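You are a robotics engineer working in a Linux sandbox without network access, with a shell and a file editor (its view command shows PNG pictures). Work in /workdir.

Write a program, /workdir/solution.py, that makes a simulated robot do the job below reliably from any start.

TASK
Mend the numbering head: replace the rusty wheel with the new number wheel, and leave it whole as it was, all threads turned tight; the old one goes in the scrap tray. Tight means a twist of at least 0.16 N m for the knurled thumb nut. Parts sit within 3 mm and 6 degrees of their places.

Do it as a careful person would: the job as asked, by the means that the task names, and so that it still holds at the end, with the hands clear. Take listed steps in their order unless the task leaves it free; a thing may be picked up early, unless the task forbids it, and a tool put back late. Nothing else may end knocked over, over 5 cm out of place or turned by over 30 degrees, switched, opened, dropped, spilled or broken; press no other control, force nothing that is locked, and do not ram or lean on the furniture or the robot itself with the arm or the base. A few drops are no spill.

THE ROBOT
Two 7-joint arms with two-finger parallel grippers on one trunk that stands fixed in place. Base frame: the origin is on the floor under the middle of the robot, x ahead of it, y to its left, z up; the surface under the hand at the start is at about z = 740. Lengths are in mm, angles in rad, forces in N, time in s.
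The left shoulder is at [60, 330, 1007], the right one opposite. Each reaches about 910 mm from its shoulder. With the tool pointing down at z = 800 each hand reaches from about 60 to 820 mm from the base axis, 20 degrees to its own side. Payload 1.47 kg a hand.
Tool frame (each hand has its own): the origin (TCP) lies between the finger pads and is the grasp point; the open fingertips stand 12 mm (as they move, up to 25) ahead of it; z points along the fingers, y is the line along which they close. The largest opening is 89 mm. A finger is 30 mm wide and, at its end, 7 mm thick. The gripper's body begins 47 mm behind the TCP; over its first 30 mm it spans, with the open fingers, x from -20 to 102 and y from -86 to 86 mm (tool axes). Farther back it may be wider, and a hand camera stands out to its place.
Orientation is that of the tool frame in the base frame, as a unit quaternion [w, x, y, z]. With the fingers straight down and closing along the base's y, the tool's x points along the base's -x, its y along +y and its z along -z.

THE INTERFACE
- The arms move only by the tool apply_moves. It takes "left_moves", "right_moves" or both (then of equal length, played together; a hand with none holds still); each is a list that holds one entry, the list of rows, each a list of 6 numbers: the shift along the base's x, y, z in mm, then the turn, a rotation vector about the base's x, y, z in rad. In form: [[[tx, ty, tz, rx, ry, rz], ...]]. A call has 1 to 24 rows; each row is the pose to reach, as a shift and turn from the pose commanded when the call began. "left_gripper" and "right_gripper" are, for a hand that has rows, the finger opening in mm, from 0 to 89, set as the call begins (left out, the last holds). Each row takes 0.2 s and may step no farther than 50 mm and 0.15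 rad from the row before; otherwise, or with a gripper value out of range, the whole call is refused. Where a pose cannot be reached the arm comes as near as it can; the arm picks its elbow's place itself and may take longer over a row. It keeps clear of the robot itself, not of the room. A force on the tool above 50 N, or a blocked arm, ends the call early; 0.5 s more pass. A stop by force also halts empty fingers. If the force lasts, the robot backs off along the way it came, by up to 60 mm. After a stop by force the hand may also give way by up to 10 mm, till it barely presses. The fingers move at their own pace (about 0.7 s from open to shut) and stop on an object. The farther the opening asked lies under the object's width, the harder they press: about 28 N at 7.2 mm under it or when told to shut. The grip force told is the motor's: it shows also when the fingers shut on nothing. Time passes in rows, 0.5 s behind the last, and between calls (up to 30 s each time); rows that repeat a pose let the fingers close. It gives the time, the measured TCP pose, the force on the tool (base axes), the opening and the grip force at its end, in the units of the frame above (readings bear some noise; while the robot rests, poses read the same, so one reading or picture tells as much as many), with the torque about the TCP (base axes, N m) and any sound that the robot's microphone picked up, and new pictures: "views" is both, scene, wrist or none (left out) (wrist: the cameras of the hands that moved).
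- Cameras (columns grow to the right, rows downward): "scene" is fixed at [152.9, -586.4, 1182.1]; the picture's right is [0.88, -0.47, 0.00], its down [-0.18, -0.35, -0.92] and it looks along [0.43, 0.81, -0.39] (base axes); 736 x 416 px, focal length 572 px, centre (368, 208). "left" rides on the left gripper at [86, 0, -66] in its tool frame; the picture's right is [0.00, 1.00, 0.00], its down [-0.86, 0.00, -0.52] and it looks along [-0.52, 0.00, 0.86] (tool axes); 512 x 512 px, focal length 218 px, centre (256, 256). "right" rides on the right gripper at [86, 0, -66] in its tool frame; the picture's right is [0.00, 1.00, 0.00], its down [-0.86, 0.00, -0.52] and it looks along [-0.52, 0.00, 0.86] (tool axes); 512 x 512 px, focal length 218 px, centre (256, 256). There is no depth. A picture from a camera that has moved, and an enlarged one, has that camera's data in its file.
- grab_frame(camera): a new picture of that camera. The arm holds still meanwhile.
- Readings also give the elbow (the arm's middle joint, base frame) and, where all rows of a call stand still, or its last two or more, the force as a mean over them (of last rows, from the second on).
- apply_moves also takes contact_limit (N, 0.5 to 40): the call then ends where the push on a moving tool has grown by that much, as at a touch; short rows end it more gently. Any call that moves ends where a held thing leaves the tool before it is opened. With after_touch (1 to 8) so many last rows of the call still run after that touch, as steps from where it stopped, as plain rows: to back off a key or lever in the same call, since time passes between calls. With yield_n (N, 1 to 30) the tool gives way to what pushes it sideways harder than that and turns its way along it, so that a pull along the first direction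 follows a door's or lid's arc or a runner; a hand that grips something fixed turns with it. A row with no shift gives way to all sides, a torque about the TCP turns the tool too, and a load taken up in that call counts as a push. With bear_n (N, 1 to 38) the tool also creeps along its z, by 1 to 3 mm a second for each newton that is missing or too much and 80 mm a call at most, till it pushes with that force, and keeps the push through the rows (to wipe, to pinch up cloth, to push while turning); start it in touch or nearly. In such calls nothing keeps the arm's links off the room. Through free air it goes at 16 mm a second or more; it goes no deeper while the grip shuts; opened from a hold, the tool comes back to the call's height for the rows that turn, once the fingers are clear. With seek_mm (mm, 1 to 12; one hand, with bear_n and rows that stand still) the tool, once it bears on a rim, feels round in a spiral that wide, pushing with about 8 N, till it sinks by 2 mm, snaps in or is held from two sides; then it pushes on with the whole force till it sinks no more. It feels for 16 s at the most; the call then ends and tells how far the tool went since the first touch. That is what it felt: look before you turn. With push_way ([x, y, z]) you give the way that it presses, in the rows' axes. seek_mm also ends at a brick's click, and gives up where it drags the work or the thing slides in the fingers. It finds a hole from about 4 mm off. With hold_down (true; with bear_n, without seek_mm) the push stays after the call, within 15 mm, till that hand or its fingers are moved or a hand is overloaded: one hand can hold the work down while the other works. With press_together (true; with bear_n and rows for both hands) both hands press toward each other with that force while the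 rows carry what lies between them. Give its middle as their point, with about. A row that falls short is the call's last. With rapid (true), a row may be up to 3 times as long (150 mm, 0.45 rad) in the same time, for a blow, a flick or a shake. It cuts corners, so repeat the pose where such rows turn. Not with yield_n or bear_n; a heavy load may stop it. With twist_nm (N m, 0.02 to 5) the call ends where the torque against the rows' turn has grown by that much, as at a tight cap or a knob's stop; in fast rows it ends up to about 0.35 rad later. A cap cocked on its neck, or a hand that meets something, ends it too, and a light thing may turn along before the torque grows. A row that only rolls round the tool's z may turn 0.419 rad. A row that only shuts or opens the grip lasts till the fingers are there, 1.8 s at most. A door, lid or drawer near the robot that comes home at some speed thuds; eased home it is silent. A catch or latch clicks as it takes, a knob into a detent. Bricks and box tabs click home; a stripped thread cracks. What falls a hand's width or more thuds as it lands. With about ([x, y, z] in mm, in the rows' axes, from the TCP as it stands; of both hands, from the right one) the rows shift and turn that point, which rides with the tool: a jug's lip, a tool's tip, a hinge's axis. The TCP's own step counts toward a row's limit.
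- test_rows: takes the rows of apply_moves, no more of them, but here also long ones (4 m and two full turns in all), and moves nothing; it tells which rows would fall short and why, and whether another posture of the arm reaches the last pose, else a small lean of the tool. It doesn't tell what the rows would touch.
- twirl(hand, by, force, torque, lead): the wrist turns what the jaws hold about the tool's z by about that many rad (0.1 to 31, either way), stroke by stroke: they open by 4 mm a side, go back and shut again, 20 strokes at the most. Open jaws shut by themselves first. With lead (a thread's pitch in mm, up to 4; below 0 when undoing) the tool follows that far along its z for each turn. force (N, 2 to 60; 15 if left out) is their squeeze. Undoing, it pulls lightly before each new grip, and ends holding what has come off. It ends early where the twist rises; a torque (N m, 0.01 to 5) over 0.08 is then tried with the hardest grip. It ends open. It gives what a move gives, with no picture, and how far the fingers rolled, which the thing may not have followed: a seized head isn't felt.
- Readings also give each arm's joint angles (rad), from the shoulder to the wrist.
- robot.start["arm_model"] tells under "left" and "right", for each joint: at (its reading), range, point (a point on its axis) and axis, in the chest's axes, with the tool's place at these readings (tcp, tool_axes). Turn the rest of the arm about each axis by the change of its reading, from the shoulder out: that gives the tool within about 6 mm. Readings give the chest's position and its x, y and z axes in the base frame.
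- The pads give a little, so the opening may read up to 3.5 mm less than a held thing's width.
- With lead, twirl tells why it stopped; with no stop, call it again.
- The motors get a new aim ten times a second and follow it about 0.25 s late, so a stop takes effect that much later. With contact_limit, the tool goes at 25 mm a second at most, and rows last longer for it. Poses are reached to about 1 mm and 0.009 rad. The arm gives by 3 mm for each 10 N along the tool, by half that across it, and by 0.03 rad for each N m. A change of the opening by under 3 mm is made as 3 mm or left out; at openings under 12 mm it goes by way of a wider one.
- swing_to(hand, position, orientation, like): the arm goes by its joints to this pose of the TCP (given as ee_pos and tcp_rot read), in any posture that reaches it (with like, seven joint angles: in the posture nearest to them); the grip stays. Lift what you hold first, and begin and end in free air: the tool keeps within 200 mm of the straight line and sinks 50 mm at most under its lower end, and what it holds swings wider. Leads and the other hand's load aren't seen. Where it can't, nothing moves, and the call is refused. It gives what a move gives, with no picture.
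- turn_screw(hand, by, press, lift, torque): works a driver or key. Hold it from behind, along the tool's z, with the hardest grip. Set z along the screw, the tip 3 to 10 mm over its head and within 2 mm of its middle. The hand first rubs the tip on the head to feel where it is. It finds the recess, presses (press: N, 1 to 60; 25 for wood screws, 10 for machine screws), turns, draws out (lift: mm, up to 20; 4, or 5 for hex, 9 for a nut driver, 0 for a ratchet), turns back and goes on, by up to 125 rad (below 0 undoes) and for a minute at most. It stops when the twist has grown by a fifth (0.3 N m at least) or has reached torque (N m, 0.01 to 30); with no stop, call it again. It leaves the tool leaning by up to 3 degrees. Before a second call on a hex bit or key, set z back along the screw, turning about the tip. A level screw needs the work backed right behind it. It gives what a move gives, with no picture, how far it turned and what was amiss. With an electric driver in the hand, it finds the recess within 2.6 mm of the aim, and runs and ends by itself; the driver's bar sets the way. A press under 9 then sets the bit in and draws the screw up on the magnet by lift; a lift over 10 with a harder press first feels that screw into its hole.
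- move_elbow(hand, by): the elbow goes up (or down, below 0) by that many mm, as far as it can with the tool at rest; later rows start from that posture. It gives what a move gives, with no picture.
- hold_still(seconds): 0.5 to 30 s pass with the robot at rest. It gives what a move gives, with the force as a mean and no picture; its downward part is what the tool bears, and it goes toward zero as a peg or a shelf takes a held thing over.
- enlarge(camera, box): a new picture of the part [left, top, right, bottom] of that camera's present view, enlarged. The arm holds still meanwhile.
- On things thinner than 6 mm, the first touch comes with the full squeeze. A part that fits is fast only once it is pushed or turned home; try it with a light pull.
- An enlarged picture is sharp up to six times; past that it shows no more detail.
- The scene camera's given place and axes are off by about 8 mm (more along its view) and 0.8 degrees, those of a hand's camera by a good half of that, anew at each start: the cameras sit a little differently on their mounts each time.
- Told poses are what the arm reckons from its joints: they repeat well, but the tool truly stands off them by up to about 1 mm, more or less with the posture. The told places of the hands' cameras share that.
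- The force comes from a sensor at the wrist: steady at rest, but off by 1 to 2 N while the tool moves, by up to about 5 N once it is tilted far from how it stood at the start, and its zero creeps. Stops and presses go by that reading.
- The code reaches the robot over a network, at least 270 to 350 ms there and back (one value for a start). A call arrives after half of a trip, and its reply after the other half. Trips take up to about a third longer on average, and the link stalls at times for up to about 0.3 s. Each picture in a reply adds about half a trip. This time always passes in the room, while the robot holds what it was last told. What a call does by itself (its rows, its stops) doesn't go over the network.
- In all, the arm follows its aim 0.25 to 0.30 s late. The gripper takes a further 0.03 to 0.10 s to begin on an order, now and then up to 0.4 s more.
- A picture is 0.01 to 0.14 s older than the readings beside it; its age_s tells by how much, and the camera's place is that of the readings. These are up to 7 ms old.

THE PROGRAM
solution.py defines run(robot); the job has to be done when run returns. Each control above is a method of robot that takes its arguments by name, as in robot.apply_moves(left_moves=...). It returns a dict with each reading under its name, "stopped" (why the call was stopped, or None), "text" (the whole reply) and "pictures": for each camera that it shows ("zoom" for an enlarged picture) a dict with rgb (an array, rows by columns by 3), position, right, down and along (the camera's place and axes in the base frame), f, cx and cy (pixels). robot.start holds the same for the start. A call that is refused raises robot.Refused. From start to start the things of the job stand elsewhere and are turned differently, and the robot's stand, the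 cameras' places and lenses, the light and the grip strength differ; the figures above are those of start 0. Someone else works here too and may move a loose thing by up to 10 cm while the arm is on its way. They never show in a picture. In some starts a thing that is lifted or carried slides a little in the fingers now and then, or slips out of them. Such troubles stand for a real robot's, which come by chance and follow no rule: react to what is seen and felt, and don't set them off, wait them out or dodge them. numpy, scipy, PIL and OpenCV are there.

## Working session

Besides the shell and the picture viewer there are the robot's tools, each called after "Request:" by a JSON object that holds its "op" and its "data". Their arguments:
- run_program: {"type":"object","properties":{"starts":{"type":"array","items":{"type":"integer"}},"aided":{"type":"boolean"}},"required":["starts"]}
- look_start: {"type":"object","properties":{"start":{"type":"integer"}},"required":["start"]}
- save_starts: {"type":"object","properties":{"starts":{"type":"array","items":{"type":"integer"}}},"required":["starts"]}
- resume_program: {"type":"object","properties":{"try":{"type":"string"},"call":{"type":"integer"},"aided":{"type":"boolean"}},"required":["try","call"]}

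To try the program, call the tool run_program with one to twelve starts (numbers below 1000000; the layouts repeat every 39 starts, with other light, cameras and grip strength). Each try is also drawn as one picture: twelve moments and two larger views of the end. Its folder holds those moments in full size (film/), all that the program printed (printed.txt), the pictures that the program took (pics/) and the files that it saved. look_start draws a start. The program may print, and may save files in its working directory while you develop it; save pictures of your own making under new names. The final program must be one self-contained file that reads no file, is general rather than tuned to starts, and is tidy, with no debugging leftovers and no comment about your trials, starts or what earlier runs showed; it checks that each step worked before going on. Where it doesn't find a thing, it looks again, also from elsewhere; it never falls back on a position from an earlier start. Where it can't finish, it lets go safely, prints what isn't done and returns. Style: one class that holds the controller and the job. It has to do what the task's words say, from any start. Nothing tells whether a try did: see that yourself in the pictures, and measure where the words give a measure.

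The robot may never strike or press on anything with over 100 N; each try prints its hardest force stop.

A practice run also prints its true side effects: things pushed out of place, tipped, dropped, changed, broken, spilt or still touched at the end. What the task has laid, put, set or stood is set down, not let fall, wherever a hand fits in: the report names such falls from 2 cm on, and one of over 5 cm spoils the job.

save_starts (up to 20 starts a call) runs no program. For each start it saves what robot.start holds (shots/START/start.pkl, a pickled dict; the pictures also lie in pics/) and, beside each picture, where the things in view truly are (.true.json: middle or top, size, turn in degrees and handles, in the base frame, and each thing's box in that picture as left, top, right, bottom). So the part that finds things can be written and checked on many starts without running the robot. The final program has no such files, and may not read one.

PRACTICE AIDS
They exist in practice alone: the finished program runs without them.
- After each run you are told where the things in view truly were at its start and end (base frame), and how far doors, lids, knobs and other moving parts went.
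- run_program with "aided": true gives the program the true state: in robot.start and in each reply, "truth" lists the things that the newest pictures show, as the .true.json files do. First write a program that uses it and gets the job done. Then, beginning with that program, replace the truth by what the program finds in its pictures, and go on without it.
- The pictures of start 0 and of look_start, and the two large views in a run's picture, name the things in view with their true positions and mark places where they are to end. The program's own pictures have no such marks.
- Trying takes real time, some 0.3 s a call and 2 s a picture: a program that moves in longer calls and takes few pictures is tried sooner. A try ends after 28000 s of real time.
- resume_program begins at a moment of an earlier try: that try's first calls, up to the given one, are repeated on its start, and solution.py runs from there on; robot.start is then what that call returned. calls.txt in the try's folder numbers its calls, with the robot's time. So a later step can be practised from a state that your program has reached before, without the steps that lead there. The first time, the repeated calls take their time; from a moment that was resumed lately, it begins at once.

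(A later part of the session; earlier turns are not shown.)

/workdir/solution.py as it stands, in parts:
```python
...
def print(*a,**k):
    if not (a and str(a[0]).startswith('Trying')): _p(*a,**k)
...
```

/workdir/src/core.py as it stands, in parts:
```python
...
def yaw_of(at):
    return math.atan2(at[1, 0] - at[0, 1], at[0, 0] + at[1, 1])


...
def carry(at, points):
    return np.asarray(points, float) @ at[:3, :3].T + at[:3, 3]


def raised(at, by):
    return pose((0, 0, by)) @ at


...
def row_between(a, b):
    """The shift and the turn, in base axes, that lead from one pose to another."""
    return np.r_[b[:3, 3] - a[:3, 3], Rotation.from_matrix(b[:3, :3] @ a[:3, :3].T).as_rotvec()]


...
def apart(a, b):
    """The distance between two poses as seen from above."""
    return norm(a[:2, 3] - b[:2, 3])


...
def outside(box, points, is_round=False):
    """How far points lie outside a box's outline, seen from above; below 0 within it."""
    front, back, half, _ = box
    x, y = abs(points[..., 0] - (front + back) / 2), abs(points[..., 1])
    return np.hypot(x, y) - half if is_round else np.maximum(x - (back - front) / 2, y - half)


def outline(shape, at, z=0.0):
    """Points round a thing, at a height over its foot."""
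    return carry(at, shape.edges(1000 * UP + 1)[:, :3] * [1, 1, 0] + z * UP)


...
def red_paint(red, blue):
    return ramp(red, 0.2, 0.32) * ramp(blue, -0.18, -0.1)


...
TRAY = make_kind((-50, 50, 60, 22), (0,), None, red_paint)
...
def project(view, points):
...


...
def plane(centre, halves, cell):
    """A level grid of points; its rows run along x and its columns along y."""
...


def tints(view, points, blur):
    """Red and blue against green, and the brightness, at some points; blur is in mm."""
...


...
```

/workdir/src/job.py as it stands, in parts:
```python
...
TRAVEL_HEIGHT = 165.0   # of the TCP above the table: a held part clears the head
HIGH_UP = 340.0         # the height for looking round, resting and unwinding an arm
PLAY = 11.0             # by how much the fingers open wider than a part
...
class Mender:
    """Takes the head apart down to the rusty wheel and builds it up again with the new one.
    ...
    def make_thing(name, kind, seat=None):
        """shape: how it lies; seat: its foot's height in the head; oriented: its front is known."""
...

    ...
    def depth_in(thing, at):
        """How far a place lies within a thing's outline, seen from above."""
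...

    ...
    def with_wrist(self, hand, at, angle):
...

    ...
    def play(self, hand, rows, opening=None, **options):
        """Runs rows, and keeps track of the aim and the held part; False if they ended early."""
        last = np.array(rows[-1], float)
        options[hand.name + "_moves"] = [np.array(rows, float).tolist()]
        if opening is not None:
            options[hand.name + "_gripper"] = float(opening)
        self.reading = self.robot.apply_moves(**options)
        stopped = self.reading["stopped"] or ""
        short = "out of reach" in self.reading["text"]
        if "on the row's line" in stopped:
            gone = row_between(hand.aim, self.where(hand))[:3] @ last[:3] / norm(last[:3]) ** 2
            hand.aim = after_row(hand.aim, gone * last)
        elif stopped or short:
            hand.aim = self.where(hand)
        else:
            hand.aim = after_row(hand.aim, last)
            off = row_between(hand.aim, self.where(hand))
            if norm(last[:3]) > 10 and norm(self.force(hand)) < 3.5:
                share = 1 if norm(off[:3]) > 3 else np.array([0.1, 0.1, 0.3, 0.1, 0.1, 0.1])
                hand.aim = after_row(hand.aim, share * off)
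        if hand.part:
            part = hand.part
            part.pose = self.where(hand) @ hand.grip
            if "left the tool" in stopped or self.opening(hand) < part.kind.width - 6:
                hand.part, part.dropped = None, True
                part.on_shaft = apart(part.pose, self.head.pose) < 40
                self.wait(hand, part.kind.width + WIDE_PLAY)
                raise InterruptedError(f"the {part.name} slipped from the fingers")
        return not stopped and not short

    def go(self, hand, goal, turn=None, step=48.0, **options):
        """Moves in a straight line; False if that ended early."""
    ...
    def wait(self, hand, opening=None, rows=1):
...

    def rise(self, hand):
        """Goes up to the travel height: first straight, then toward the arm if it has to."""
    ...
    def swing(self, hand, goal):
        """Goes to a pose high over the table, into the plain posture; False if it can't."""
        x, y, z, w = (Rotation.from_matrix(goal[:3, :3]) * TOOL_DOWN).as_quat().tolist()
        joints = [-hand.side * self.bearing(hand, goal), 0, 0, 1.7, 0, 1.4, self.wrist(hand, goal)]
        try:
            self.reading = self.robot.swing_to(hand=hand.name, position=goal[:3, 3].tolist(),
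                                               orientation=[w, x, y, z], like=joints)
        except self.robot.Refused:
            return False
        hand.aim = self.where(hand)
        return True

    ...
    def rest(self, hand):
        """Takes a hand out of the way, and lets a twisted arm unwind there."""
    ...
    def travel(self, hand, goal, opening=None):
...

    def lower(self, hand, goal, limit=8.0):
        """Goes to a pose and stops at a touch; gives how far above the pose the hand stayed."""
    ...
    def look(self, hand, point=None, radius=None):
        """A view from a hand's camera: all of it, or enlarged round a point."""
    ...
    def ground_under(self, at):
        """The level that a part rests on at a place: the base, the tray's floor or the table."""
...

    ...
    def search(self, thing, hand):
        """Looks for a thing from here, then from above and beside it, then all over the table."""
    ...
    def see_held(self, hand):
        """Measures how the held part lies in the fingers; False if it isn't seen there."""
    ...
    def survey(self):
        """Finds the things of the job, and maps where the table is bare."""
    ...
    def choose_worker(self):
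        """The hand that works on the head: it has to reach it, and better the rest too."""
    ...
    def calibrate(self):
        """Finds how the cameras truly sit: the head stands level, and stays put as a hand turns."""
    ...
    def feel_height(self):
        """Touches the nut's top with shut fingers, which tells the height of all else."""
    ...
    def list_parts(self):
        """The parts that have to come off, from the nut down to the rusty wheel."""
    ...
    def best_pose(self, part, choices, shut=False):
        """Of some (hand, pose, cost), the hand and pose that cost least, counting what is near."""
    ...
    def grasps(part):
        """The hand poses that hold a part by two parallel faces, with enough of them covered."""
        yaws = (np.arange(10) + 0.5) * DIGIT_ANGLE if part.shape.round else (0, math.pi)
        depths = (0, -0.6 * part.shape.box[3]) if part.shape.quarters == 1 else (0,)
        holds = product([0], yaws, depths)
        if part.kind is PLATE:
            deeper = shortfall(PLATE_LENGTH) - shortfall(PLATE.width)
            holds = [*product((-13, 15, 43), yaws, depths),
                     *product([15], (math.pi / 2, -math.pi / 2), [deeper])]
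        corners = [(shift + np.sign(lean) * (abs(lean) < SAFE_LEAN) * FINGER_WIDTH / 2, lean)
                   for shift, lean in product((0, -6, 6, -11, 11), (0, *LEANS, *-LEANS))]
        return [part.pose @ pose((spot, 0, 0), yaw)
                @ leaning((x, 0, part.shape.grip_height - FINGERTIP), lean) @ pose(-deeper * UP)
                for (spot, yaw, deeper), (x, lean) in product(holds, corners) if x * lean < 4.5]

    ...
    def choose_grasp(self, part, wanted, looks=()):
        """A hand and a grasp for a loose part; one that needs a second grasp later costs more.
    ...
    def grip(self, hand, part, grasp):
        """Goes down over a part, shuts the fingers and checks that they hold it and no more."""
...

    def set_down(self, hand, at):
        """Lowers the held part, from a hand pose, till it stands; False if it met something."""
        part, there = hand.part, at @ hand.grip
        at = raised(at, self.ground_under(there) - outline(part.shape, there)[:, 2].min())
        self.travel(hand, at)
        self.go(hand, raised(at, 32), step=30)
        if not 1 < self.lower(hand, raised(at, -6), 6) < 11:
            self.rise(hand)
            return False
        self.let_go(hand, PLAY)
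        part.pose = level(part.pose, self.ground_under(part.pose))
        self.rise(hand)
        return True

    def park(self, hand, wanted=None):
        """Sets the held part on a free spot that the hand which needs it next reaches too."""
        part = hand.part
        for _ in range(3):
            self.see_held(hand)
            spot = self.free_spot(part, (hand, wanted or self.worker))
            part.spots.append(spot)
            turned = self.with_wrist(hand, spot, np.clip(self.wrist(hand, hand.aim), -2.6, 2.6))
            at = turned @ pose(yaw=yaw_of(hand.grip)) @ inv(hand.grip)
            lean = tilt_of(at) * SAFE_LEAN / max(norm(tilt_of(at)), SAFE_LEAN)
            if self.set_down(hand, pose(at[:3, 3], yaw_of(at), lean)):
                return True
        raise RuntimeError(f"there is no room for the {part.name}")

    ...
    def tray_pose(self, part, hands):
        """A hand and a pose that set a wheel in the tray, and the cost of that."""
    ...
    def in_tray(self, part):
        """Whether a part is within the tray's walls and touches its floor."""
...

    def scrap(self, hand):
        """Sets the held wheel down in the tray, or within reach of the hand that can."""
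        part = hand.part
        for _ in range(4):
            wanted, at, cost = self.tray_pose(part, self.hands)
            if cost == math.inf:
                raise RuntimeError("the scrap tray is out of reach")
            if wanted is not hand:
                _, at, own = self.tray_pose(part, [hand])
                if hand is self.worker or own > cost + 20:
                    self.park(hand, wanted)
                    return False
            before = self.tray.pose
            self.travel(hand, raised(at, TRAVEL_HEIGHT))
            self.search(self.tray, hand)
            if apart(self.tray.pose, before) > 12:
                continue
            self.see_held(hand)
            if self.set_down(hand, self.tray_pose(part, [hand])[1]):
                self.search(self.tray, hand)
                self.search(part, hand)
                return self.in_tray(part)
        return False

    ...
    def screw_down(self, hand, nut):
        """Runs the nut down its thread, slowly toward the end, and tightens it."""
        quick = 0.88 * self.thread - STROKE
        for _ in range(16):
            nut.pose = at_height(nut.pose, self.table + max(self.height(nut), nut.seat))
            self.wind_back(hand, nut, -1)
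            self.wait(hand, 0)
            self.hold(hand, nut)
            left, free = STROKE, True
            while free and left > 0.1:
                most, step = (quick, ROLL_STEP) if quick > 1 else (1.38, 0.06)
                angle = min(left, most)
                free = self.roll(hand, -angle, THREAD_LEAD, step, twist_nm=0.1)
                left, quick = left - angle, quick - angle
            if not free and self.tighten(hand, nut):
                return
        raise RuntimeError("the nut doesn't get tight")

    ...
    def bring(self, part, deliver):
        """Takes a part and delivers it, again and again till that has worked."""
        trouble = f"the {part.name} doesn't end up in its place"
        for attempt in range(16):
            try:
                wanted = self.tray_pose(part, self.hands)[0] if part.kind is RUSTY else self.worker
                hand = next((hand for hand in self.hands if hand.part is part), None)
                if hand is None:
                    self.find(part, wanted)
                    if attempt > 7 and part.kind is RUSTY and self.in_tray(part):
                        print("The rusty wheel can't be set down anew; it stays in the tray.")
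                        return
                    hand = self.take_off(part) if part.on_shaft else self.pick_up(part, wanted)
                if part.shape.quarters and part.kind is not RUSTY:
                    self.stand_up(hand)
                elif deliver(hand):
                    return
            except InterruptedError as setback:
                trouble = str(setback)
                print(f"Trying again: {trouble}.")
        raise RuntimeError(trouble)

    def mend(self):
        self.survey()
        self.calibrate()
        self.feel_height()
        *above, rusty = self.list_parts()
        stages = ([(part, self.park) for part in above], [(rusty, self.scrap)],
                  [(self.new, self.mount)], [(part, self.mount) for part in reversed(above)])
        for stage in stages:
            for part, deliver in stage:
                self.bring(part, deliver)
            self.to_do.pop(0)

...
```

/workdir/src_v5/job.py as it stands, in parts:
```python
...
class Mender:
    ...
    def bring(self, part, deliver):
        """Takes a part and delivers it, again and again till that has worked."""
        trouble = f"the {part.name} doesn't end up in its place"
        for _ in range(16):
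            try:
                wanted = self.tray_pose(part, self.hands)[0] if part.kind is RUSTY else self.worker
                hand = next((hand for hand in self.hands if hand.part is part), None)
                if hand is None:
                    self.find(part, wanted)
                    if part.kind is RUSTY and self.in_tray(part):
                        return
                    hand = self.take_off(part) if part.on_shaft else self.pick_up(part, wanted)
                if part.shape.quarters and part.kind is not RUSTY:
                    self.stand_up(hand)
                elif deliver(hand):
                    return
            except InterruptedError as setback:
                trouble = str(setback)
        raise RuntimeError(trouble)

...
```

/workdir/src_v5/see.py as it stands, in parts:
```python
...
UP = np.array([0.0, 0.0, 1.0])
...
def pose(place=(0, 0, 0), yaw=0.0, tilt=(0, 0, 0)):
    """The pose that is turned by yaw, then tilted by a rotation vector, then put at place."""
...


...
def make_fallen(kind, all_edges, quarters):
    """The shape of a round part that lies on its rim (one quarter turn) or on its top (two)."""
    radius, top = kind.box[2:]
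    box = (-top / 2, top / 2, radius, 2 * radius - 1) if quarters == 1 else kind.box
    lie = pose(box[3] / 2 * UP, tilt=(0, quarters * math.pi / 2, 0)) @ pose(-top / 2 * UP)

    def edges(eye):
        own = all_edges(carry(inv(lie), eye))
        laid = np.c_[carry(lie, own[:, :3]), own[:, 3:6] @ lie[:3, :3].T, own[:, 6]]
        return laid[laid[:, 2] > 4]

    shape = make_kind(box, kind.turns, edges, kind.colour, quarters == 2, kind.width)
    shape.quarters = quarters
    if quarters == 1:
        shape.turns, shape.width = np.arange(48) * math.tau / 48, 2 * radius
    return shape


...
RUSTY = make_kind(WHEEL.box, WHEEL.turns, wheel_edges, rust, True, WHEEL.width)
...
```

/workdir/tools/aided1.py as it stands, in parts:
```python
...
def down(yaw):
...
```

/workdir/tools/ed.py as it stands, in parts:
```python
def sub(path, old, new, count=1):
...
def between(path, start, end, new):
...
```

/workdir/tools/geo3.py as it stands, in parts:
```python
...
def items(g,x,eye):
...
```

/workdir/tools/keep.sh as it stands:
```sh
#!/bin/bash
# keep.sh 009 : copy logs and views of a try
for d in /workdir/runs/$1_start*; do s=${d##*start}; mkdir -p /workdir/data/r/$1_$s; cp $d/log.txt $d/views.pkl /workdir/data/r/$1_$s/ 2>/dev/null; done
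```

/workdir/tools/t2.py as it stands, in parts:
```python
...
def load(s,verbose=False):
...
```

Request:
{"op": "run_program", "data": {"starts": [1,12,28,30,9,33], "aided": true}}

```text
start 1: the program ran to its end; ended at 1723 s after 883 calls; force stops 0; side effects: nh worn was dropped, not set down; picture: runs/042_start1/film.png
truly, at the start (base frame, mm): numbering head stand middle [594.0, -23.0, 796.0], turned -75.0 degrees; number wheel middle [587.0, -25.0, 778.0], turned -75.0 degrees; number wheel middle [587.0, -25.0, 790.0], turned -75.0 degrees; number wheel middle [587.0, -25.0, 802.0], turned -75.0 degrees; new number wheel middle [546.0, -281.0, 746.0], turned -21.0 degrees; number wheel middle [587.0, -25.0, 826.0], turned -75.0 degrees; end plate middle [601.0, -21.0, 836.0], turned -75.0 degrees; knurled thumb nut middle [587.0, -25.0, 849.0], turned -75.0 degrees; rusty wheel middle [587.0, -25.0, 814.0], turned -75.0 degrees; scrap top [737.0, 205.0, 744.0], turned -102.0 degrees; scrap tray middle [737.0, 205.0, 751.0], turned -102.0 degrees
truly, at the end (base frame, mm): numbering head stand middle [594.0, -23.0, 796.0], turned -75.0 degrees; number wheel middle [587.0, -25.0, 802.0], turned -75.0 degrees; new number wheel middle [546.0, -281.0, 746.0], turned -21.0 degrees; number wheel middle [456.0, 72.0, 746.0], turned -74.0 degrees; end plate middle [454.0, -56.0, 744.0], turned -88.0 degrees; knurled thumb nut middle [551.0, 120.0, 748.0], turned -5.0 degrees; rusty wheel middle [723.0, 183.0, 764.0], turned 175.0 degrees; scrap top [739.0, 202.0, 744.0], turned -104.0 degrees
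26,-27,10/0 > -1,-0,10/0 e4 tray9/-5; -13,2,10/0 > 0,1,10/0 e0 tray5/0; -11,27,10/0 > -5,2,10/0 e0 tray6/0; 19,20,24/90 The rusty wheel can't be set down anew; it stays in the tray.
> 17,21,24/90 e8 tray2/0; The rusty wheel can't be set down anew; it stays in the tray.
The rusty wheel can't be set down anew; it stays in the tray.
> 14,24,24/90 e24 tray3/0; The rusty wheel can't be set down anew; it stays in the tray.
The rusty wheel can't be set down anew; it stays in the tray.
> 10,24,24/90 e40 tray5/0; 
Stopped: end. Not done: .

start 12: the program ran to its end; ended at 736 s after 425 calls; force stops 1, the hardest at 50 N; side effects: nh worn was dropped, not set down; picture: runs/042_start12/film.png
truly, at the start (base frame, mm): numbering head stand middle [548.0, -62.0, 796.0], turned -163.0 degrees; number wheel middle [546.0, -54.0, 778.0], turned -163.0 degrees; number wheel middle [546.0, -54.0, 790.0], turned -163.0 degrees; number wheel middle [546.0, -54.0, 802.0], turned -163.0 degrees; new number wheel middle [633.0, -316.0, 746.0], turned 26.0 degrees; number wheel middle [546.0, -54.0, 826.0], turned -163.0 degrees; end plate middle [551.0, -68.0, 836.0], turned -163.0 degrees; knurled thumb nut middle [546.0, -54.0, 849.0], turned -163.0 degrees; rusty wheel middle [546.0, -54.0, 814.0], turned -163.0 degrees; scrap top [705.0, 140.0, 744.0], turned -100.0 degrees; scrap tray middle [705.0, 140.0, 751.0], turned -100.0 degrees; numbering head leaflet middle [856.0, -297.0, 873.0], turned -109.0 degrees
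truly, at the end (base frame, mm): numbering head stand middle [548.0, -62.0, 796.0], turned -163.0 degrees; number wheel middle [546.0, -54.0, 778.0], turned -163.0 degrees; number wheel middle [546.0, -54.0, 790.0], turned -163.0 degrees; number wheel middle [546.0, -54.0, 802.0], turned -163.0 degrees; new number wheel middle [633.0, -316.0, 746.0], turned 26.0 degrees; number wheel middle [424.0, -164.0, 746.0], turned -168.0 degrees; end plate middle [427.0, 17.0, 744.0], turned -154.0 degrees; knurled thumb nut middle [495.0, 87.0, 748.0], turned -89.0 degrees; rusty wheel middle [694.0, 138.0, 750.0], turned 20.0 degrees; scrap top [702.0, 140.0, 744.0], turned -99.0 degrees
-16,-1,10/0 > -3,-0,10/0 e0 tray3/0; 10,-26,10/180 > 3,-5,10/180 e0 tray2/0; 7,-3,10/180 > -1,-0,10/180 e0 tray6/0; 28,-33,19/29 > 3,-1,10/0 e0 tray1/0; 1,23,10/0 > 10,1,10/0 e0 tray2/0; 5,19,10/0 > 9,5,10/0 e0 tray6/0; 
Stopped: end. Not done: .

start 28: the program ran to its end; ended at 698 s after 409 calls; force stops 0; side effects: nh worn was dropped, not set down; picture: runs/042_start28/film.png
truly, at the start (base frame, mm): numbering head stand middle [705.0, -51.0, 796.0], turned -117.0 degrees; number wheel middle [698.0, -48.0, 778.0], turned -117.0 degrees; number wheel middle [698.0, -48.0, 790.0], turned -117.0 degrees; number wheel middle [698.0, -48.0, 802.0], turned -117.0 degrees; new number wheel middle [650.0, -243.0, 746.0], turned -69.0 degrees; number wheel middle [698.0, -48.0, 826.0], turned -117.0 degrees; end plate middle [711.0, -55.0, 836.0], turned -117.0 degrees; knurled thumb nut middle [698.0, -48.0, 849.0], turned -117.0 degrees; rusty wheel middle [698.0, -48.0, 814.0], turned -117.0 degrees; scrap top [707.0, 127.0, 744.0], turned -99.0 degrees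; scrap tray middle [707.0, 127.0, 751.0], turned -99.0 degrees
truly, at the end (base frame, mm): numbering head stand middle [705.0, -51.0, 796.0], turned -117.0 degrees; number wheel middle [698.0, -48.0, 778.0], turned -117.0 degrees; number wheel middle [698.0, -48.0, 790.0], turned -117.0 degrees; number wheel middle [698.0, -48.0, 802.0], turned -117.0 degrees; new number wheel middle [650.0, -243.0, 746.0], turned -69.0 degrees; number wheel middle [519.0, 68.0, 746.0], turned -100.0 degrees; end plate middle [599.0, -168.0, 744.0], turned -123.0 degrees; knurled thumb nut middle [546.0, -23.0, 748.0], turned -38.0 degrees; rusty wheel middle [706.0, 128.0, 750.0], turned 170.0 degrees; scrap top [707.0, 127.0, 744.0], turned -99.0 degrees
2,8,9/0 > -0,-3,9/0 e0 tray4/0; 8,-28,9/0 > 4,-1,9/0 e0 tray2/0; -1,30,9/0 > 3,2,9/0 e0 tray3/0; -4,34,9/0 > -9,-1,9/0 e0 tray6/0; -11,-1,9/0 > -1,-1,9/0 e0 tray2/0; -23,34,9/0 > -1,-1,9/0 e2 tray1/0; 
Stopped: end. Not done: .

start 30: the program ran to its end; ended at 775 s after 449 calls; force stops 0; side effects: nh worn was dropped, not set down; picture: runs/042_start30/film.png
truly, at the start (base frame, mm): numbering head stand middle [607.0, 266.0, 796.0], turned -54.0 degrees; number wheel middle [600.0, 261.0, 778.0], turned -54.0 degrees; number wheel middle [600.0, 261.0, 790.0], turned -54.0 degrees; number wheel middle [600.0, 261.0, 802.0], turned -54.0 degrees; new number wheel middle [618.0, 36.0, 746.0], turned -21.0 degrees; number wheel middle [600.0, 261.0, 826.0], turned -54.0 degrees; end plate middle [612.0, 270.0, 836.0], turned -54.0 degrees; knurled thumb nut middle [600.0, 261.0, 849.0], turned -54.0 degrees; rusty wheel middle [600.0, 261.0, 814.0], turned -54.0 degrees; scrap top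 [569.0, 567.0, 744.0], turned -86.0 degrees; scrap tray middle [569.0, 567.0, 751.0], turned -86.0 degrees; numbering head leaflet middle [855.0, 360.0, 873.0], turned -69.0 degrees
truly, at the end (base frame, mm): numbering head stand middle [607.0, 266.0, 796.0], turned -54.0 degrees; number wheel middle [600.0, 261.0, 778.0], turned -54.0 degrees; number wheel middle [600.0, 261.0, 790.0], turned -54.0 degrees; number wheel middle [600.0, 261.0, 802.0], turned -54.0 degrees; new number wheel middle [618.0, 36.0, 746.0], turned -21.0 degrees; number wheel middle [445.0, 257.0, 746.0], turned -58.0 degrees; end plate middle [522.0, 396.0, 744.0], turned -41.0 degrees; knurled thumb nut middle [480.0, 168.0, 748.0], turned -2.0 degrees; rusty wheel middle [571.0, 566.0, 750.0], turned 72.0 degrees; scrap top [572.0, 564.0, 744.0], turned -89.0 degrees; scrap tray middle [572.0, 564.0, 751.0], turned -89.0 degrees
-15,-7,10/180 > -6,1,10/180 e0 tray9/0; -1,15,10/0 > -0,1,10/0 e1 tray0/0; -21,25,10/0 > 2,4,10/0 e3 tray5/-5; -21,-4,10/0 > 0,1,10/0 e1 tray5/0; -7,31,10/0 > -12,2,10/0 e0 tray2/0; 6,10,10/0 > 2,2,10/0 e0 tray1/0; 
Stopped: end. Not done: .

start 9: the program ran to its end; ended at 653 s after 377 calls; force stops 0; side effects: nh worn was dropped, not set down; picture: runs/042_start9/film.png
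truly, at the start (base frame, mm): numbering head stand middle [563.0, -16.0, 796.0], turned -68.0 degrees; number wheel middle [556.0, -19.0, 778.0], turned -68.0 degrees; number wheel middle [556.0, -19.0, 790.0], turned -68.0 degrees; number wheel middle [556.0, -19.0, 802.0], turned -68.0 degrees; new number wheel middle [589.0, -269.0, 746.0], turned 57.0 degrees; number wheel middle [556.0, -19.0, 826.0], turned -68.0 degrees; end plate middle [570.0, -13.0, 836.0], turned -68.0 degrees; knurled thumb nut middle [556.0, -19.0, 849.0], turned -68.0 degrees; rusty wheel middle [556.0, -19.0, 814.0], turned -68.0 degrees; scrap top [665.0, 154.0, 744.0], turned -98.0 degrees; scrap tray middle [665.0, 154.0, 751.0], turned -98.0 degrees; numbering head leaflet middle [775.0, -190.0, 873.0], turned -92.0 degrees
truly, at the end (base frame, mm): numbering head stand middle [563.0, -16.0, 796.0], turned -68.0 degrees; number wheel middle [556.0, -19.0, 778.0], turned -68.0 degrees; number wheel middle [556.0, -19.0, 790.0], turned -68.0 degrees; number wheel middle [556.0, -19.0, 802.0], turned -68.0 degrees; new number wheel middle [589.0, -269.0, 746.0], turned 57.0 degrees; number wheel middle [416.0, 69.0, 746.0], turned -70.0 degrees; end plate middle [438.0, -94.0, 744.0], turned -84.0 degrees; knurled thumb nut middle [495.0, 121.0, 748.0], turned 16.0 degrees; rusty wheel middle [664.0, 153.0, 750.0], turned -46.0 degrees; scrap top [665.0, 154.0, 744.0], turned -98.0 degrees
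8,22,10/0 > -0,2,10/0 e0 tray8/0; 13,-104,6/180 > -0,-1,10/180 e1 tray4/0; 11,-35,10/180 > 5,2,10/180 e0 tray5/0; None > None e0 tray1/0; 22,12,10/180 > None e0 tray1/0; -13,10,10/180 > -0,1,10/180 e0 tray0/0; 
Stopped: end. Not done: .

start 33: the program ran to its end; ended at 797 s after 443 calls; force stops 0; side effects: nh worn was dropped, not set down; picture: runs/042_start33/film.png
truly, at the start (base frame, mm): numbering head stand middle [662.0, 365.0, 796.0], turned -45.0 degrees; number wheel middle [656.0, 360.0, 778.0], turned -45.0 degrees; number wheel middle [656.0, 360.0, 790.0], turned -45.0 degrees; number wheel middle [656.0, 360.0, 802.0], turned -45.0 degrees; new number wheel middle [637.0, 161.0, 746.0], turned -25.0 degrees; number wheel middle [656.0, 360.0, 826.0], turned -45.0 degrees; end plate middle [667.0, 370.0, 836.0], turned -45.0 degrees; knurled thumb nut middle [656.0, 360.0, 849.0], turned -45.0 degrees; rusty wheel middle [656.0, 360.0, 814.0], turned -45.0 degrees; scrap top [612.0, 543.0, 744.0], turned -93.0 degrees; scrap tray middle [612.0, 543.0, 751.0], turned -93.0 degrees
truly, at the end (base frame, mm): numbering head stand middle [662.0, 365.0, 796.0], turned -45.0 degrees; number wheel middle [656.0, 360.0, 778.0], turned -45.0 degrees; number wheel middle [656.0, 360.0, 790.0], turned -45.0 degrees; number wheel middle [656.0, 360.0, 802.0], turned -45.0 degrees; new number wheel middle [637.0, 161.0, 746.0], turned -25.0 degrees; number wheel middle [481.0, 321.0, 746.0], turned -50.0 degrees; end plate middle [518.0, 431.0, 744.0], turned -38.0 degrees; knurled thumb nut middle [548.0, 254.0, 748.0], turned 9.0 degrees; rusty wheel middle [619.0, 547.0, 750.0], turned 180.0 degrees; scrap top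 [621.0, 548.0, 744.0], turned -89.0 degrees; scrap tray middle [621.0, 548.0, 751.0], turned -89.0 degrees
-6,-5,10/0 > 0,0,10/0 e0 tray3/0; 29,-14,10/0 > -11,-1,10/0 e1 tray3/5; -22,-32,10/0 > -0,-0,10/0 e3 tray11/0; -6,23,10/0 > 2,-1,10/0 e0 tray5/0; -9,14,10/0 > -6,-0,10/0 e0 tray0/0; -20,-24,10/0 > -0,0,10/0 e2 tray1/0; 
Stopped: end. Not done: .
```

```bash
cd /workdir; tools/keep.sh 042 >/dev/null; grep -n -i "above 50\|force\|blocked" data/r/042_12/log.txt | cut -c1-260 | head; n=$(grep -n -i "above 50\|force\|blocked" data/r/042_12/log.txt | head -1 | cut -d: -f1); sed -n $((n-22)),$((n+8))p data/r/042_12/log.txt | cut -c1-220
```

```text
366:232 434s l pick_up>pick_up>grip>descend>lower [698.9 165.0 776.1 y-74.6 t0.1,0.1] aim[0. 0. 0.] F[-0.1  0.4  1. ] M-0.01 o51.9 j-0.2,1.3,2.02 in row 1 (left hand): the force on the tool passed its limit at 50 N (the readings are from after the stop); the s
220 414s l wait [695.7 165.4 838.8 y-147.2 t-0.1,0.1] aim[ 0.3 -0.2 -0. ] F[-0.1  0.2  0.4] M-0.02 o54.9 j0.1,1.3,0.85 
== DROP rusty wheel 10,-26,10/180
    BEST l [702.6 138.4 769.7 y170.0 t0.0,0.0] 10.8
== FIND rusty wheel real 721
    BEST l [698.8 154.1 772.2 y-75.1 t11.1,2.9] 54.3
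222 417s l find>find>cross>rise [696.2 165.9 905.7 y-147.2 t-0.1,0.1] aim[-0.2 -0.6 -0.4] F[-0.4  0.2  0.2] M-0.01 o54.9 j0.1,1.2,0.84 
223 419s l find>find>cross [698.7 153.7 905.0 y-74.9 t-0.0,-0.0] aim[0.1 0.3 0.1] F[0.  0.3 0.3] M-0.02 o69.9 j-0.2,1.1,2.05 
224   LOOK p61 l find>find>search>sight>spot
225   LOOK p62 l find>find>search>sight>look_at ('rusty whe', [697.0, 166.0, 750.0], -2.0, 180)
    FIT p62 RUSTY q0.67 n42 [697.8 164.7 746.6 y15.5 t-0.3,-0.1]
    FIT p62 RUSTY2 q0.90 n42 [697.8 164.7 743.7 y15.5 t-0.2,-0.0]
226   LOOK p63 l find>find>sight>spot
227   LOOK p64 l find>find>sight>look_at ('scrap tra', [705.0, 139.0, 751.0], -100.0, 0)
== find None
    BEST l [697.8 164.7 769.7 y-74.5 t0.0,0.0] 69.7
228 425s l pick_up>pick_up>cross [697.7 164.5 904.8 y-74.6 t0.2,0.0] aim[0.1 0.2 0.3] F[-0.2  0.3  0.3] M-0.01 o51.9 j-0.2,1.2,2.04 
229 430s l pick_up>pick_up>descend>lower [697.6 164.7 789.9 y-74.6 t-0.0,-0.0] aim[ 0.2  0.  -0.1] F[-0.1  0.3  0.5] M-0.01 o51.9 j-0.2,1.3,2.02 
230   LOOK p65 l pick_up>pick_up>look_at ('rusty whe', [697.0, 166.0, 750.0], -2.0, 180)
    FIT p65 RUSTY q0.70 n42 None
    FIT p65 RUSTY2 q0.96 n6 [697.9 164.6 743.7 y15.4 t0.1,0.1]
    BEST l [697.9 164.6 769.7 y-74.6 t0.0,0.0] 70.4
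231 432s l pick_up>pick_up [697.6 164.8 789.8 y-74.6 t0.2,0.0] aim[ 0.3 -0.2 -0.1] F[-0.2  0.3  0.4] M-0.01 o51.9 j-0.2,1.3,2.02 
232 434s l pick_up>pick_up>grip>descend>lower [698.9 165.0 776.1 y-74.6 t0.1,0.1] aim[0. 0. 0.] F[-0.1  0.4  1. ] M-0.01 o51.9 j-0.2,1.3,2.02 in row 1 (left hand): the force on the tool passed its limit at 50 N (the read
233 436s l pick_up>pick_up>grip>descend>lower [697.0 164.4 769.3 y-74.6 t0.1,0.1] aim[0.9 0.2 0.4] F[-0.2  0.2  0.6] M-0.01 o51.9 j-0.2,1.3,2.02  stops so far: 1, the hardest at 50 N
234 437s l pick_up>pick_up>grip>wait [697.5 164.1 770.1 y-74.6 t0.1,0.1] aim[ 0.4  0.5 -0.4] F[0.  0.2 0.6] M-0.01 o40.5 j-0.2,1.3,2.02  stops so far: 1, the hardest at 50 N
235 439s l pick_up>pick_up>lift>rise [697.9 164.2 905.2 y-74.6 t0.0,0.3] aim[-0.   0.4  0. ] F[-0.5  0.3 -1.2] M-0.02 o40.5 j-0.2,1.2,2.03  stops so far: 1, the hardest at 50 N
== pick_up left
    BEST l [707.4 135.2 769.7 y-40.0 t0.0,0.0] 11.2
236 441s l scrap>scrap>cross [707.4 134.8 935.6 y-39.9 t-0.0,-0.1] aim[-0.   0.3 -0.6] F[-0.2  0.1 -0.8] M-0.02 o40.5 j-0.3,0.9,2.65  stops so far: 1, the hardest at 50 N
237   LOOK p66 l scrap>scrap>search>sight>spot
238   LOOK p67 l scrap>scrap>search>sight>look_at ('scrap tra', [702.0, 141.0, 751.0], -99.0, 0)
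```

```bash
cd /workdir && n=$(grep -n "DROP" data/r/042_1/log.txt | sed -n 4p | cut -d: -f1); sed -n $((n)),$((n+75))p data/r/042_1/log.txt | grep -v "rise\|cross" | cut -c1-200
```

```text
== DROP rusty wheel 19,20,24/90
    BEST l [742.4 198.6 770.0 y165.0 t0.0,0.0] 2.9
== FIND rusty wheel real 943
    BEST l [708.3 182.8 770.0 y-100.2 t0.0,0.0] 14.8
321   LOOK p100 l find>find>search>sight>spot
322   LOOK p101 l find>find>search>sight>look_at
    FIT p101 RUSTY q0.31 n42 None
    FIT p101 RUSTY2 q0.28 n42 None
    FIT p101 RUSTY1 q0.88 n98 [719.4 184.0 744.4 y84.8 t-0.2,-0.2]
323   LOOK p102 l find>find>sight>spot
324   LOOK p103 l find>find>sight>look_at ('scrap tra', [739.0, 202.0, 751.0], -104.0, 0)
== find None
    BEST l [719.4 184.0 794.6 y84.8 t0.0,0.0] 7.0
327 605s l pick_up>pick_up>descend>lower [719.2 184.2 838.5 y84.8 t0.2,0.1] aim[ 0.2 -0.2  0.1] F[0.5 0.2 0.2] M0.01 o52.7 j-0.1,1.1,-1.50 
328   LOOK p104 l pick_up>pick_up>look_at ('rusty whe', [719.0, 184.0, 764.0], 175.0, 90)
    FIT p104 RUSTY q0.30 n42 None
    FIT p104 RUSTY2 q0.28 n42 None
    FIT p104 RUSTY1 q0.93 n98 [718.9 183.7 744.1 y84.7 t0.0,-0.0]
    BEST l [718.9 183.7 794.6 y84.7 t0.0,0.0] 5.8
329 609s l pick_up>pick_up [719.3 184.2 838.8 y84.8 t0.2,-0.0] aim[-0.4 -0.5 -0.2] F[0.5 0.2 0.3] M0.02 o52.7 j-0.1,1.1,-1.50 
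330 612s l pick_up>pick_up>grip>descend>lower [718.5 183.4 793.9 y84.8 t0.2,0.1] aim[0.4 0.3 0.5] F[0.3 0.2 0.1] M0.0 o52.7 j-0.1,1.2,-1.50 
331 613s l pick_up>pick_up>grip>wait [718.5 183.4 794.8 y84.8 t0.2,-0.0] aim[ 0.4  0.3 -0.4] F[0.2 0.3 0. ] M0.0 o37.2 j-0.1,1.2,-1.50 
332 614s l pick_up>pick_up>grip>wait [718.6 183.4 794.7 y84.8 t0.2,-0.0] aim[ 0.3  0.3 -0.3] F[0.2 0.3 0.1] M0.01 o52.7 j-0.1,1.2,-1.50 
== SETBACK the fingers missed the rusty wheel
    BEST l [741.2 198.2 770.0 y165.0 t0.0,0.0] 3.0
== FIND rusty wheel real 974
    BEST l [718.9 183.7 794.6 y-95.3 t0.0,0.0] 17.0
336   LOOK p105 l find>find>search>sight>spot
337   LOOK p106 l find>find>search>sight>look_at
    FIT p106 RUSTY q0.31 n42 None
    FIT p106 RUSTY2 q0.27 n42 None
    FIT p106 RUSTY1 q0.90 n98 [718.9 184.0 744.6 y84.7 t-0.3,-0.2]
338   LOOK p107 l find>find>sight>spot
339   LOOK p108 l find>find>sight>look_at ('scrap tra', [739.0, 202.0, 751.0], -104.0, 0)
== find None
    BEST l [718.9 184.0 794.6 y-95.3 t0.0,0.0] 15.7
341 635s l pick_up>pick_up>descend>lower [718.8 183.9 838.8 y-95.3 t0.1,-0.1] aim[ 0.1  0.1 -0.1] F[ 0.4  0.2 -0.1] M0.01 o52.7 j-0.6,1.1,1.45 
342   LOOK p109 l pick_up>pick_up>look_at ('rusty whe', [718.0, 184.0, 764.0], 175.0, 90)
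    FIT p109 RUSTY q0.40 n42 None
    FIT p109 RUSTY2 q0.38 n42 None
    FIT p109 RUSTY1 q0.87 n98 [718.7 184.1 744.3 y84.7 t0.1,-0.1]
    BEST l [718.7 184.1 794.6 y-95.3 t0.0,0.0] 15.7
343 639s l pick_up>pick_up [718.8 183.9 838.9 y-95.3 t0.1,-0.1] aim[-0.1  0.2 -0.3] F[0.4 0.3 0. ] M0.02 o52.7 j-0.6,1.1,1.45 
344 642s l pick_up>pick_up>grip>descend>lower [718.5 183.6 794.4 y-95.4 t0.2,-0.0] aim[0.2 0.4 0.1] F[0.2 0.3 0.2] M0.02 o52.7 j-0.6,1.2,1.44 
345 643s l pick_up>pick_up>grip>wait [718.8 183.7 795.0 y-95.3 t0.2,-0.0] aim[-0.1  0.3 -0.5] F[0.3 0.3 0.1] M0.02 o37.2 j-0.6,1.2,1.44 
346 645s l pick_up>pick_up>grip>wait [718.8 183.7 794.9 y-95.3 t0.2,-0.0] aim[-0.1  0.3 -0.4] F[0.2 0.2 0.3] M0.01 o52.5 j-0.6,1.2,1.44 
== SETBACK the fingers missed the rusty wheel
    BEST l [741.2 198.5 770.0 y-45.0 t0.0,0.0] 3.1
== FIND rusty wheel real 1006
    BEST l [719.7 195.0 794.6 y-95.3 t0.0,0.0] 20.1
349   LOOK p110 l find>find>search>sight>spot
350   LOOK p111 l find>find>search>sight>look_at
    FIT p111 RUSTY q0.32 n42 None
    FIT p111 RUSTY2 q0.33 n42 None
    FIT p111 RUSTY1 q0.88 n98 [719.4 183.8 744.1 y84.7 t-0.1,-0.3]
351   LOOK p112 l find>find>sight>spot
352   LOOK p113 l find>find>sight>look_at ('scrap tra', [739.0, 202.0, 751.0], -104.0, 0)
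== find None
    BEST l [720.4 194.7 794.6 y-95.3 t0.0,0.0] 20.1
354 661s l pick_up>pick_up>descend>lower [720.3 194.5 838.7 y-95.4 t0.2,-0.0] aim[ 0.1  0.2 -0.1] F[0.3 0.4 0.1] M0.01 o52.5 j-0.6,1.1,1.43 
355   LOOK p114 l pick_up>pick_up>look_at ('rusty whe', [718.0, 184.0, 764.0], 175.0, 90)
    FIT p114 RUSTY q0.36 n42 None
    FIT p114 RUSTY2 q0.33 n42 None
    FIT p114 RUSTY1 q0.86 n98 [719.1 183.9 744.2 y84.7 t-0.1,-0.4]
    BEST l [720.1 194.9 794.6 y-95.3 t0.0,0.0] 20.1
```

```bash
cd /workdir && cat data/r/*/log.txt | grep "grip>wait" | grep -o " o[0-9.]* " | awk '{v=substr($1,2); if(v>33&&v<50) printf "%.0f\n", v*2}' | sort -n | uniq -c | awk '{printf "%.1f:%d ", $2/2,$1}'; echo; cat tools/build.py
```

```text
35.5:1 36.0:338 36.5:3 37.0:33 37.5:10 39.0:2 40.0:47 40.5:853 42.0:53 42.5:76 43.0:12 43.5:7 47.0:1 48.0:2 
"""build.py dev|final [extra]: writes solution.py (and src/core.py, the final text)"""
import sys,os
R='/workdir/'
g=open(R+'src/glyphs.txt').read().split() if os.path.exists(R+'src/glyphs.txt') else ['00'*24]*10
core=open(R+'src/see.py').read().replace('@GLYPHS@',''.join(f'    "{x}",\n' for x in g))
if os.path.exists(R+'src/job.py'):
    head,job=open(R+'src/job.py').read().split('#SPLIT\n')
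    core=core.replace('\n# The digits 0 to 9',head+'\n# The digits 0 to 9')+job
open(R+'src/core.py','w').write(core)
if len(sys.argv)>1:
    open(R+'solution.py','w').write(core+''.join(open(R+f'src/{x}.py').read() for x in sys.argv[1:] if x!='final'))
```

```bash
cd /workdir && python3 - <<'E'
import sys; sys.path.insert(0,'tools')
from ed import sub
sub('see.py','np.arange(48) * math.tau / 48, 2 * radius','np.arange(48) * math.tau / 48, box[3]')
sub('job.py','(0, -0.6 * part.shape.box[3])','(0, -0.55 * part.shape.box[3])')
E
ls shots | head -50 | tr '\n' ' '
cat > src/exp8.py <<'E'

def run(robot):
    import pickle
    first=pickle.load(open('/workdir/shots/195012/start.pkl','rb'))
    print(robot.start['stopped'], robot.start['left_ee_pos'], robot.start['left_opening'])
    class R:
        start={**first,**{k:v for k,v in robot.start.items() if k!='pictures'}}; Refused=robot.Refused
        def __getattr__(s,k): return getattr(robot,k)
    r=R(); r.start['pictures']={n:robot.grab_frame(camera=n)['pictures'][n] for n in ('left','right')}
    s=Mender(r); h=s.hands[0]; s.wait(h,55); s.rise(h)
    s.survey(); s.calibrate()if 0 else s.choose_worker()
    part=s.make_thing('rusty wheel',RUSTY); part.pose=s.tray.pose; part.dropped=True; s.things.append(part)
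    T=lambda:[t for t in robot.grab_frame(camera='left').get('truth',[]) if t['name'][:3]=='rus'][0]
    s.travel(h,s.with_wrist(h,s.tray.pose,-2),52); t=T(); print(t['centre'],t['yaw'])
    part.pose=pose(np.array(t['centre'])-6*UP,math.radians(t['yaw']+90))
    h,g,c=s.choose_grasp(part,h); s.travel(h,g,52); s.grip(h,part,g); s.rise(h); print(s.set_down(h,g))
    for h in s.hands: s.rest(h)
E
python3 tools/build.py exp8
```

```text
0 1 10 11 12 13 14 15 16 17 18 19 2 20 21 22 23 24 25 26 27 28 29 3 30 31 32 33 34 35 36 37 38 4 5 6 7 8 9 
```

Request:
{"op": "save_starts", "data": {"starts": [195012]}}

```text
shots/195012: start.pkl, pics/000_scene.true.json, pics/000_right.true.json, pics/000_left.true.json
```

Request:
{"op": "resume_program", "data": {"try": "041_start195012", "call": 143, "aided": true}}

```text
start 195012: the program ran to its end; ended at 326 s after 28 calls; force stops 0; side effects: nh worn was dropped, not set down; picture: runs/044_start195012/film.png
truly, at the start (base frame, mm): numbering head stand middle [548.0, -62.0, 796.0], turned -163.0 degrees; number wheel middle [546.0, -54.0, 778.0], turned -163.0 degrees; number wheel middle [546.0, -54.0, 790.0], turned -163.0 degrees; number wheel middle [546.0, -54.0, 802.0], turned -163.0 degrees; new number wheel middle [633.0, -316.0, 746.0], turned 26.0 degrees; number wheel middle [546.0, -54.0, 826.0], turned -163.0 degrees; end plate middle [551.0, -68.0, 836.0], turned -163.0 degrees; knurled thumb nut middle [546.0, -54.0, 849.0], turned -163.0 degrees; rusty wheel middle [546.0, -54.0, 814.0], turned -163.0 degrees; scrap top [705.0, 140.0, 744.0], turned -100.0 degrees; scrap tray middle [705.0, 140.0, 751.0], turned -100.0 degrees
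truly, at the end (base frame, mm): numbering head stand middle [548.0, -62.0, 796.0], turned -163.0 degrees; number wheel middle [546.0, -54.0, 778.0], turned -163.0 degrees; number wheel middle [546.0, -54.0, 790.0], turned -163.0 degrees; number wheel middle [546.0, -54.0, 802.0], turned -163.0 degrees; new number wheel middle [633.0, -316.0, 746.0], turned 26.0 degrees; number wheel middle [424.0, -292.0, 746.0], turned 174.0 degrees; end plate middle [427.0, -178.0, 744.0], turned -167.0 degrees; knurled thumb nut middle [494.0, 88.0, 748.0], turned -89.0 degrees; rusty wheel middle [710.0, 141.0, 750.0], turned 148.0 degrees; scrap top [705.0, 140.0, 744.0], turned -100.0 degrees
stopped in row 1 (left hand): the held thing left the tool; the commanded pose is now the measured one [707.4, 140.3, 905.5] 0.0
[710.0, 142.0, 750.0] 148.0
True
```

```bash
cd /workdir
python3 - <<'E'
import sys; sys.path.insert(0,'tools')
from ed import sub, between
sub('job.py','''        for attempt in range(16):
            try:
                wanted = self.tray_pose''','''        for _ in range(16):
            try:
                wanted = self.tray_pose''')
sub('job.py','''                    if attempt > 7 and part.kind is RUSTY and self.in_tray(part):
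                        print("The rusty wheel can't be set down anew; it stays in the tray.")
''','''                    if part.kind is RUSTY and self.in_tray(part):
                        print("The rusty wheel has fallen into the tray, and stays there.")
''')
sub('job.py','print(f"Trying again: {trouble}.")','print(f"Setback: {trouble}.")')
sub('job.py','''HIGH_UP = 340.0 ''','''LOW_DOWN = 32.0         # of a held part above its place: it clears the tray's walls
HIGH_UP = 340.0 ''')
sub('job.py','''        self.travel(hand, at)
        self.go(hand, raised(at, 32), step=30)
''','''        if norm(row_between(hand.aim, at)) > 2 * LOW_DOWN:
            self.travel(hand, at)
        self.go(hand, raised(at, LOW_DOWN), step=30)
''')
between('job.py','''            before = self.tray.pose
''','''        return False

    # ------------------------------------------------------------ putting''','''            self.see_held(hand)
            self.carry_low(hand, raised(at, LOW_DOWN))
            placed = (attempt or self.tray_is_there(hand)) and self.set_down(hand, at)
            self.see_tray(part, [hand])
            if placed:
                self.search(part, hand)
                return self.in_tray(part)
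''')
sub('job.py','''        part = hand.part
        for _ in range(4):
            wanted, at, cost''','''        part = hand.part
        for attempt in range(4):
            wanted, at, cost''')
sub('job.py','''    def scrap(self, hand):
''','''    def see_tray(self, part, hands):
        """Takes the tray's exact pose anew, from above the place for a wheel in it."""
        hand, at, _ = self.tray_pose(part, hands)
        self.travel(hand, raised(at, TRAVEL_HEIGHT))
        self.search(self.tray, hand)

    def tray_is_there(self, hand):
        """Whether what shows of the tray, ahead of the held part, is where the tray was seen."""
        view, points = self.look(hand), plane(TRAY.box[3] * UP, (80, 90), 4)
        placed, size = carry(self.tray.pose, points), len(view.rgb)
        shown = (abs(project(view, placed) / size - [0.5, 0.24]) < [0.5, 0.24]).all(axis=2)
        tallies = (red_paint(*tints(view, placed, 1)[:2]) > 0.5) == (outside(TRAY.box, points) < 0)
        return tallies[shown].sum() > 0.85 * shown.sum()

    def carry_low(self, hand, goal):
        """Brings the held part to a low pose, coming down as soon as the way there is clear."""
        back = row_between(goal, hand.aim)[:3] * [1, 1, 0]
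        way = [pose(share * back) @ goal for share in np.linspace(0, 1, 25)]
        costs = np.array([self.best_pose(hand.part, [(hand, at, 0)])[2] for at in way])
        clear = np.cumprod(costs <= np.minimum.accumulate(costs) + 0.6).sum()
        self.travel(hand, way[clear - 1])
        self.go(hand, way[clear - 1], step=30)
        self.go(hand, goal, step=20)

    def scrap(self, hand):
''')
sub('job.py','''        *above, rusty = self.list_parts()
''','''        *above, rusty = self.list_parts()
        self.see_tray(rusty, self.hands)
''')
E
sed -n '/def scrap/,/putting parts/p' src/job.py
```

```text
    def scrap(self, hand):
        """Sets the held wheel down in the tray, or within reach of the hand that can."""
        part = hand.part
        for attempt in range(4):
            wanted, at, cost = self.tray_pose(part, self.hands)
            if cost == math.inf:
                raise RuntimeError("the scrap tray is out of reach")
            if wanted is not hand:
                _, at, own = self.tray_pose(part, [hand])
                if hand is self.worker or own > cost + 20:
                    self.park(hand, wanted)
                    return False
            self.see_held(hand)
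            self.carry_low(hand, raised(at, LOW_DOWN))
            placed = (attempt or self.tray_is_there(hand)) and self.set_down(hand, at)
            self.see_tray(part, [hand])
            if placed:
                self.search(part, hand)
                return self.in_tray(part)
        return False

    # ------------------------------------------------------------ putting parts on the shaft
```

```bash
cd /workdir && python3 - <<'E'
import sys; sys.path.insert(0,'tools')
from ed import sub, between
between('job.py','''    def set_down(self, hand, at):
''','''        if not 1 < self.lower(hand, raised(at, -6), 6) < 11:''','''    def grounded(self, hand, at):
        """A hand pose, raised or lowered so that the held part just stands on the ground."""
        there = at @ hand.grip
        return raised(at, self.ground_under(there) - outline(hand.part.shape, there)[:, 2].min())

    def set_down(self, hand, at):
        """Goes down to a pose till the held part stands, and lets go; False if it met something."""
        part = hand.part
        if hand.aim[2, 3] > at[2, 3] + LOW_DOWN + 10:
            self.go(hand, raised(at, LOW_DOWN), step=30)
''')
sub('job.py','''            if self.set_down(hand, pose(at[:3, 3], yaw_of(at), lean)):
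''','''            at = self.grounded(hand, pose(at[:3, 3], yaw_of(at), lean))
            self.travel(hand, at)
            if self.set_down(hand, at):
''')
sub('job.py','''            self.see_held(hand)
            self.carry_low(''','''            self.see_held(hand)
            at = self.grounded(hand, at)
            self.carry_low(''')
sub('job.py','''        if hand.aim[2, 3] > at[2, 3] + LOW_DOWN + 10:
            self.go(hand, raised(at, LOW_DOWN), step=30)
''','')
sub('job.py','''            self.travel(hand, at)
            if self.set_down(hand, at):
''','''            self.travel(hand, at)
            self.go(hand, raised(at, LOW_DOWN), step=30)
            if self.set_down(hand, at):
''')
E
cat > src/exp9.py <<'E'

class Exp(Dev):
    """only up to the tray; then again with the tray's believed place shifted"""
    def true(s,name):
        for cam in ('left','right','scene'):
            for t in s.robot.grab_frame(camera=cam).get('truth',[]):
                if 'centre' in t and t['name'].startswith(name): return np.array(t['centre'])
        return np.zeros(3)
    def go(s,hand,goal,turn=None,step=48.,**o):
        if step==20: print(f'{hand.name[0]} down@{-s.depth_in(s.tray,hand.aim):.0f}/{apart(hand.aim,s.head.pose):.0f}',end=' ')
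        return super().go(hand,goal,turn,step,**o)
    def tray_is_there(s,hand):
        view, points = s.look(hand), plane(TRAY.box[3] * UP, (80, 90), 4)
        placed, size = carry(s.tray.pose, points), len(view.rgb)
        shown = (abs(project(view, placed) / size - [0.5, 0.24]) < [0.5, 0.24]).all(axis=2)
        tallies = (red_paint(*tints(view, placed, 1)[:2]) > 0.5) == (outside(TRAY.box, points) < 0)
        print(f'{tallies[shown].mean():.2f}',end=' '); return super().tray_is_there(hand)
    def mend(s):
        s.survey(); s.calibrate(); s.feel_height(); rng=np.random.default_rng(int(s.head.pose[0,3]*1000))
        *above,part=s.list_parts(); s.see_tray(part,s.hands)
        for p in above: s.bring(p,s.park)
        for k in range(3):
            if k:
                s.in_tray=lambda p:False; s.bring(part,s.park); del s.in_tray
                r,a=rng.uniform(10,40) if k==1 else rng.uniform(40,100),rng.uniform(0,7); s.tray.pose=pose((r*math.cos(a),r*math.sin(a),0))@s.tray.pose; print(f'shift{r:.0f}',end=' ')
            s.bring(part,s.scrap); print('>',np.rint(s.true('rus')-s.true('scrap tr')).astype(int).tolist(),end='; ')
        print(); s.to_do=[]; raise RuntimeError('end')
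Dev=Exp
E
python3 tools/build.py dev exp9
```

```text
(no output)
```

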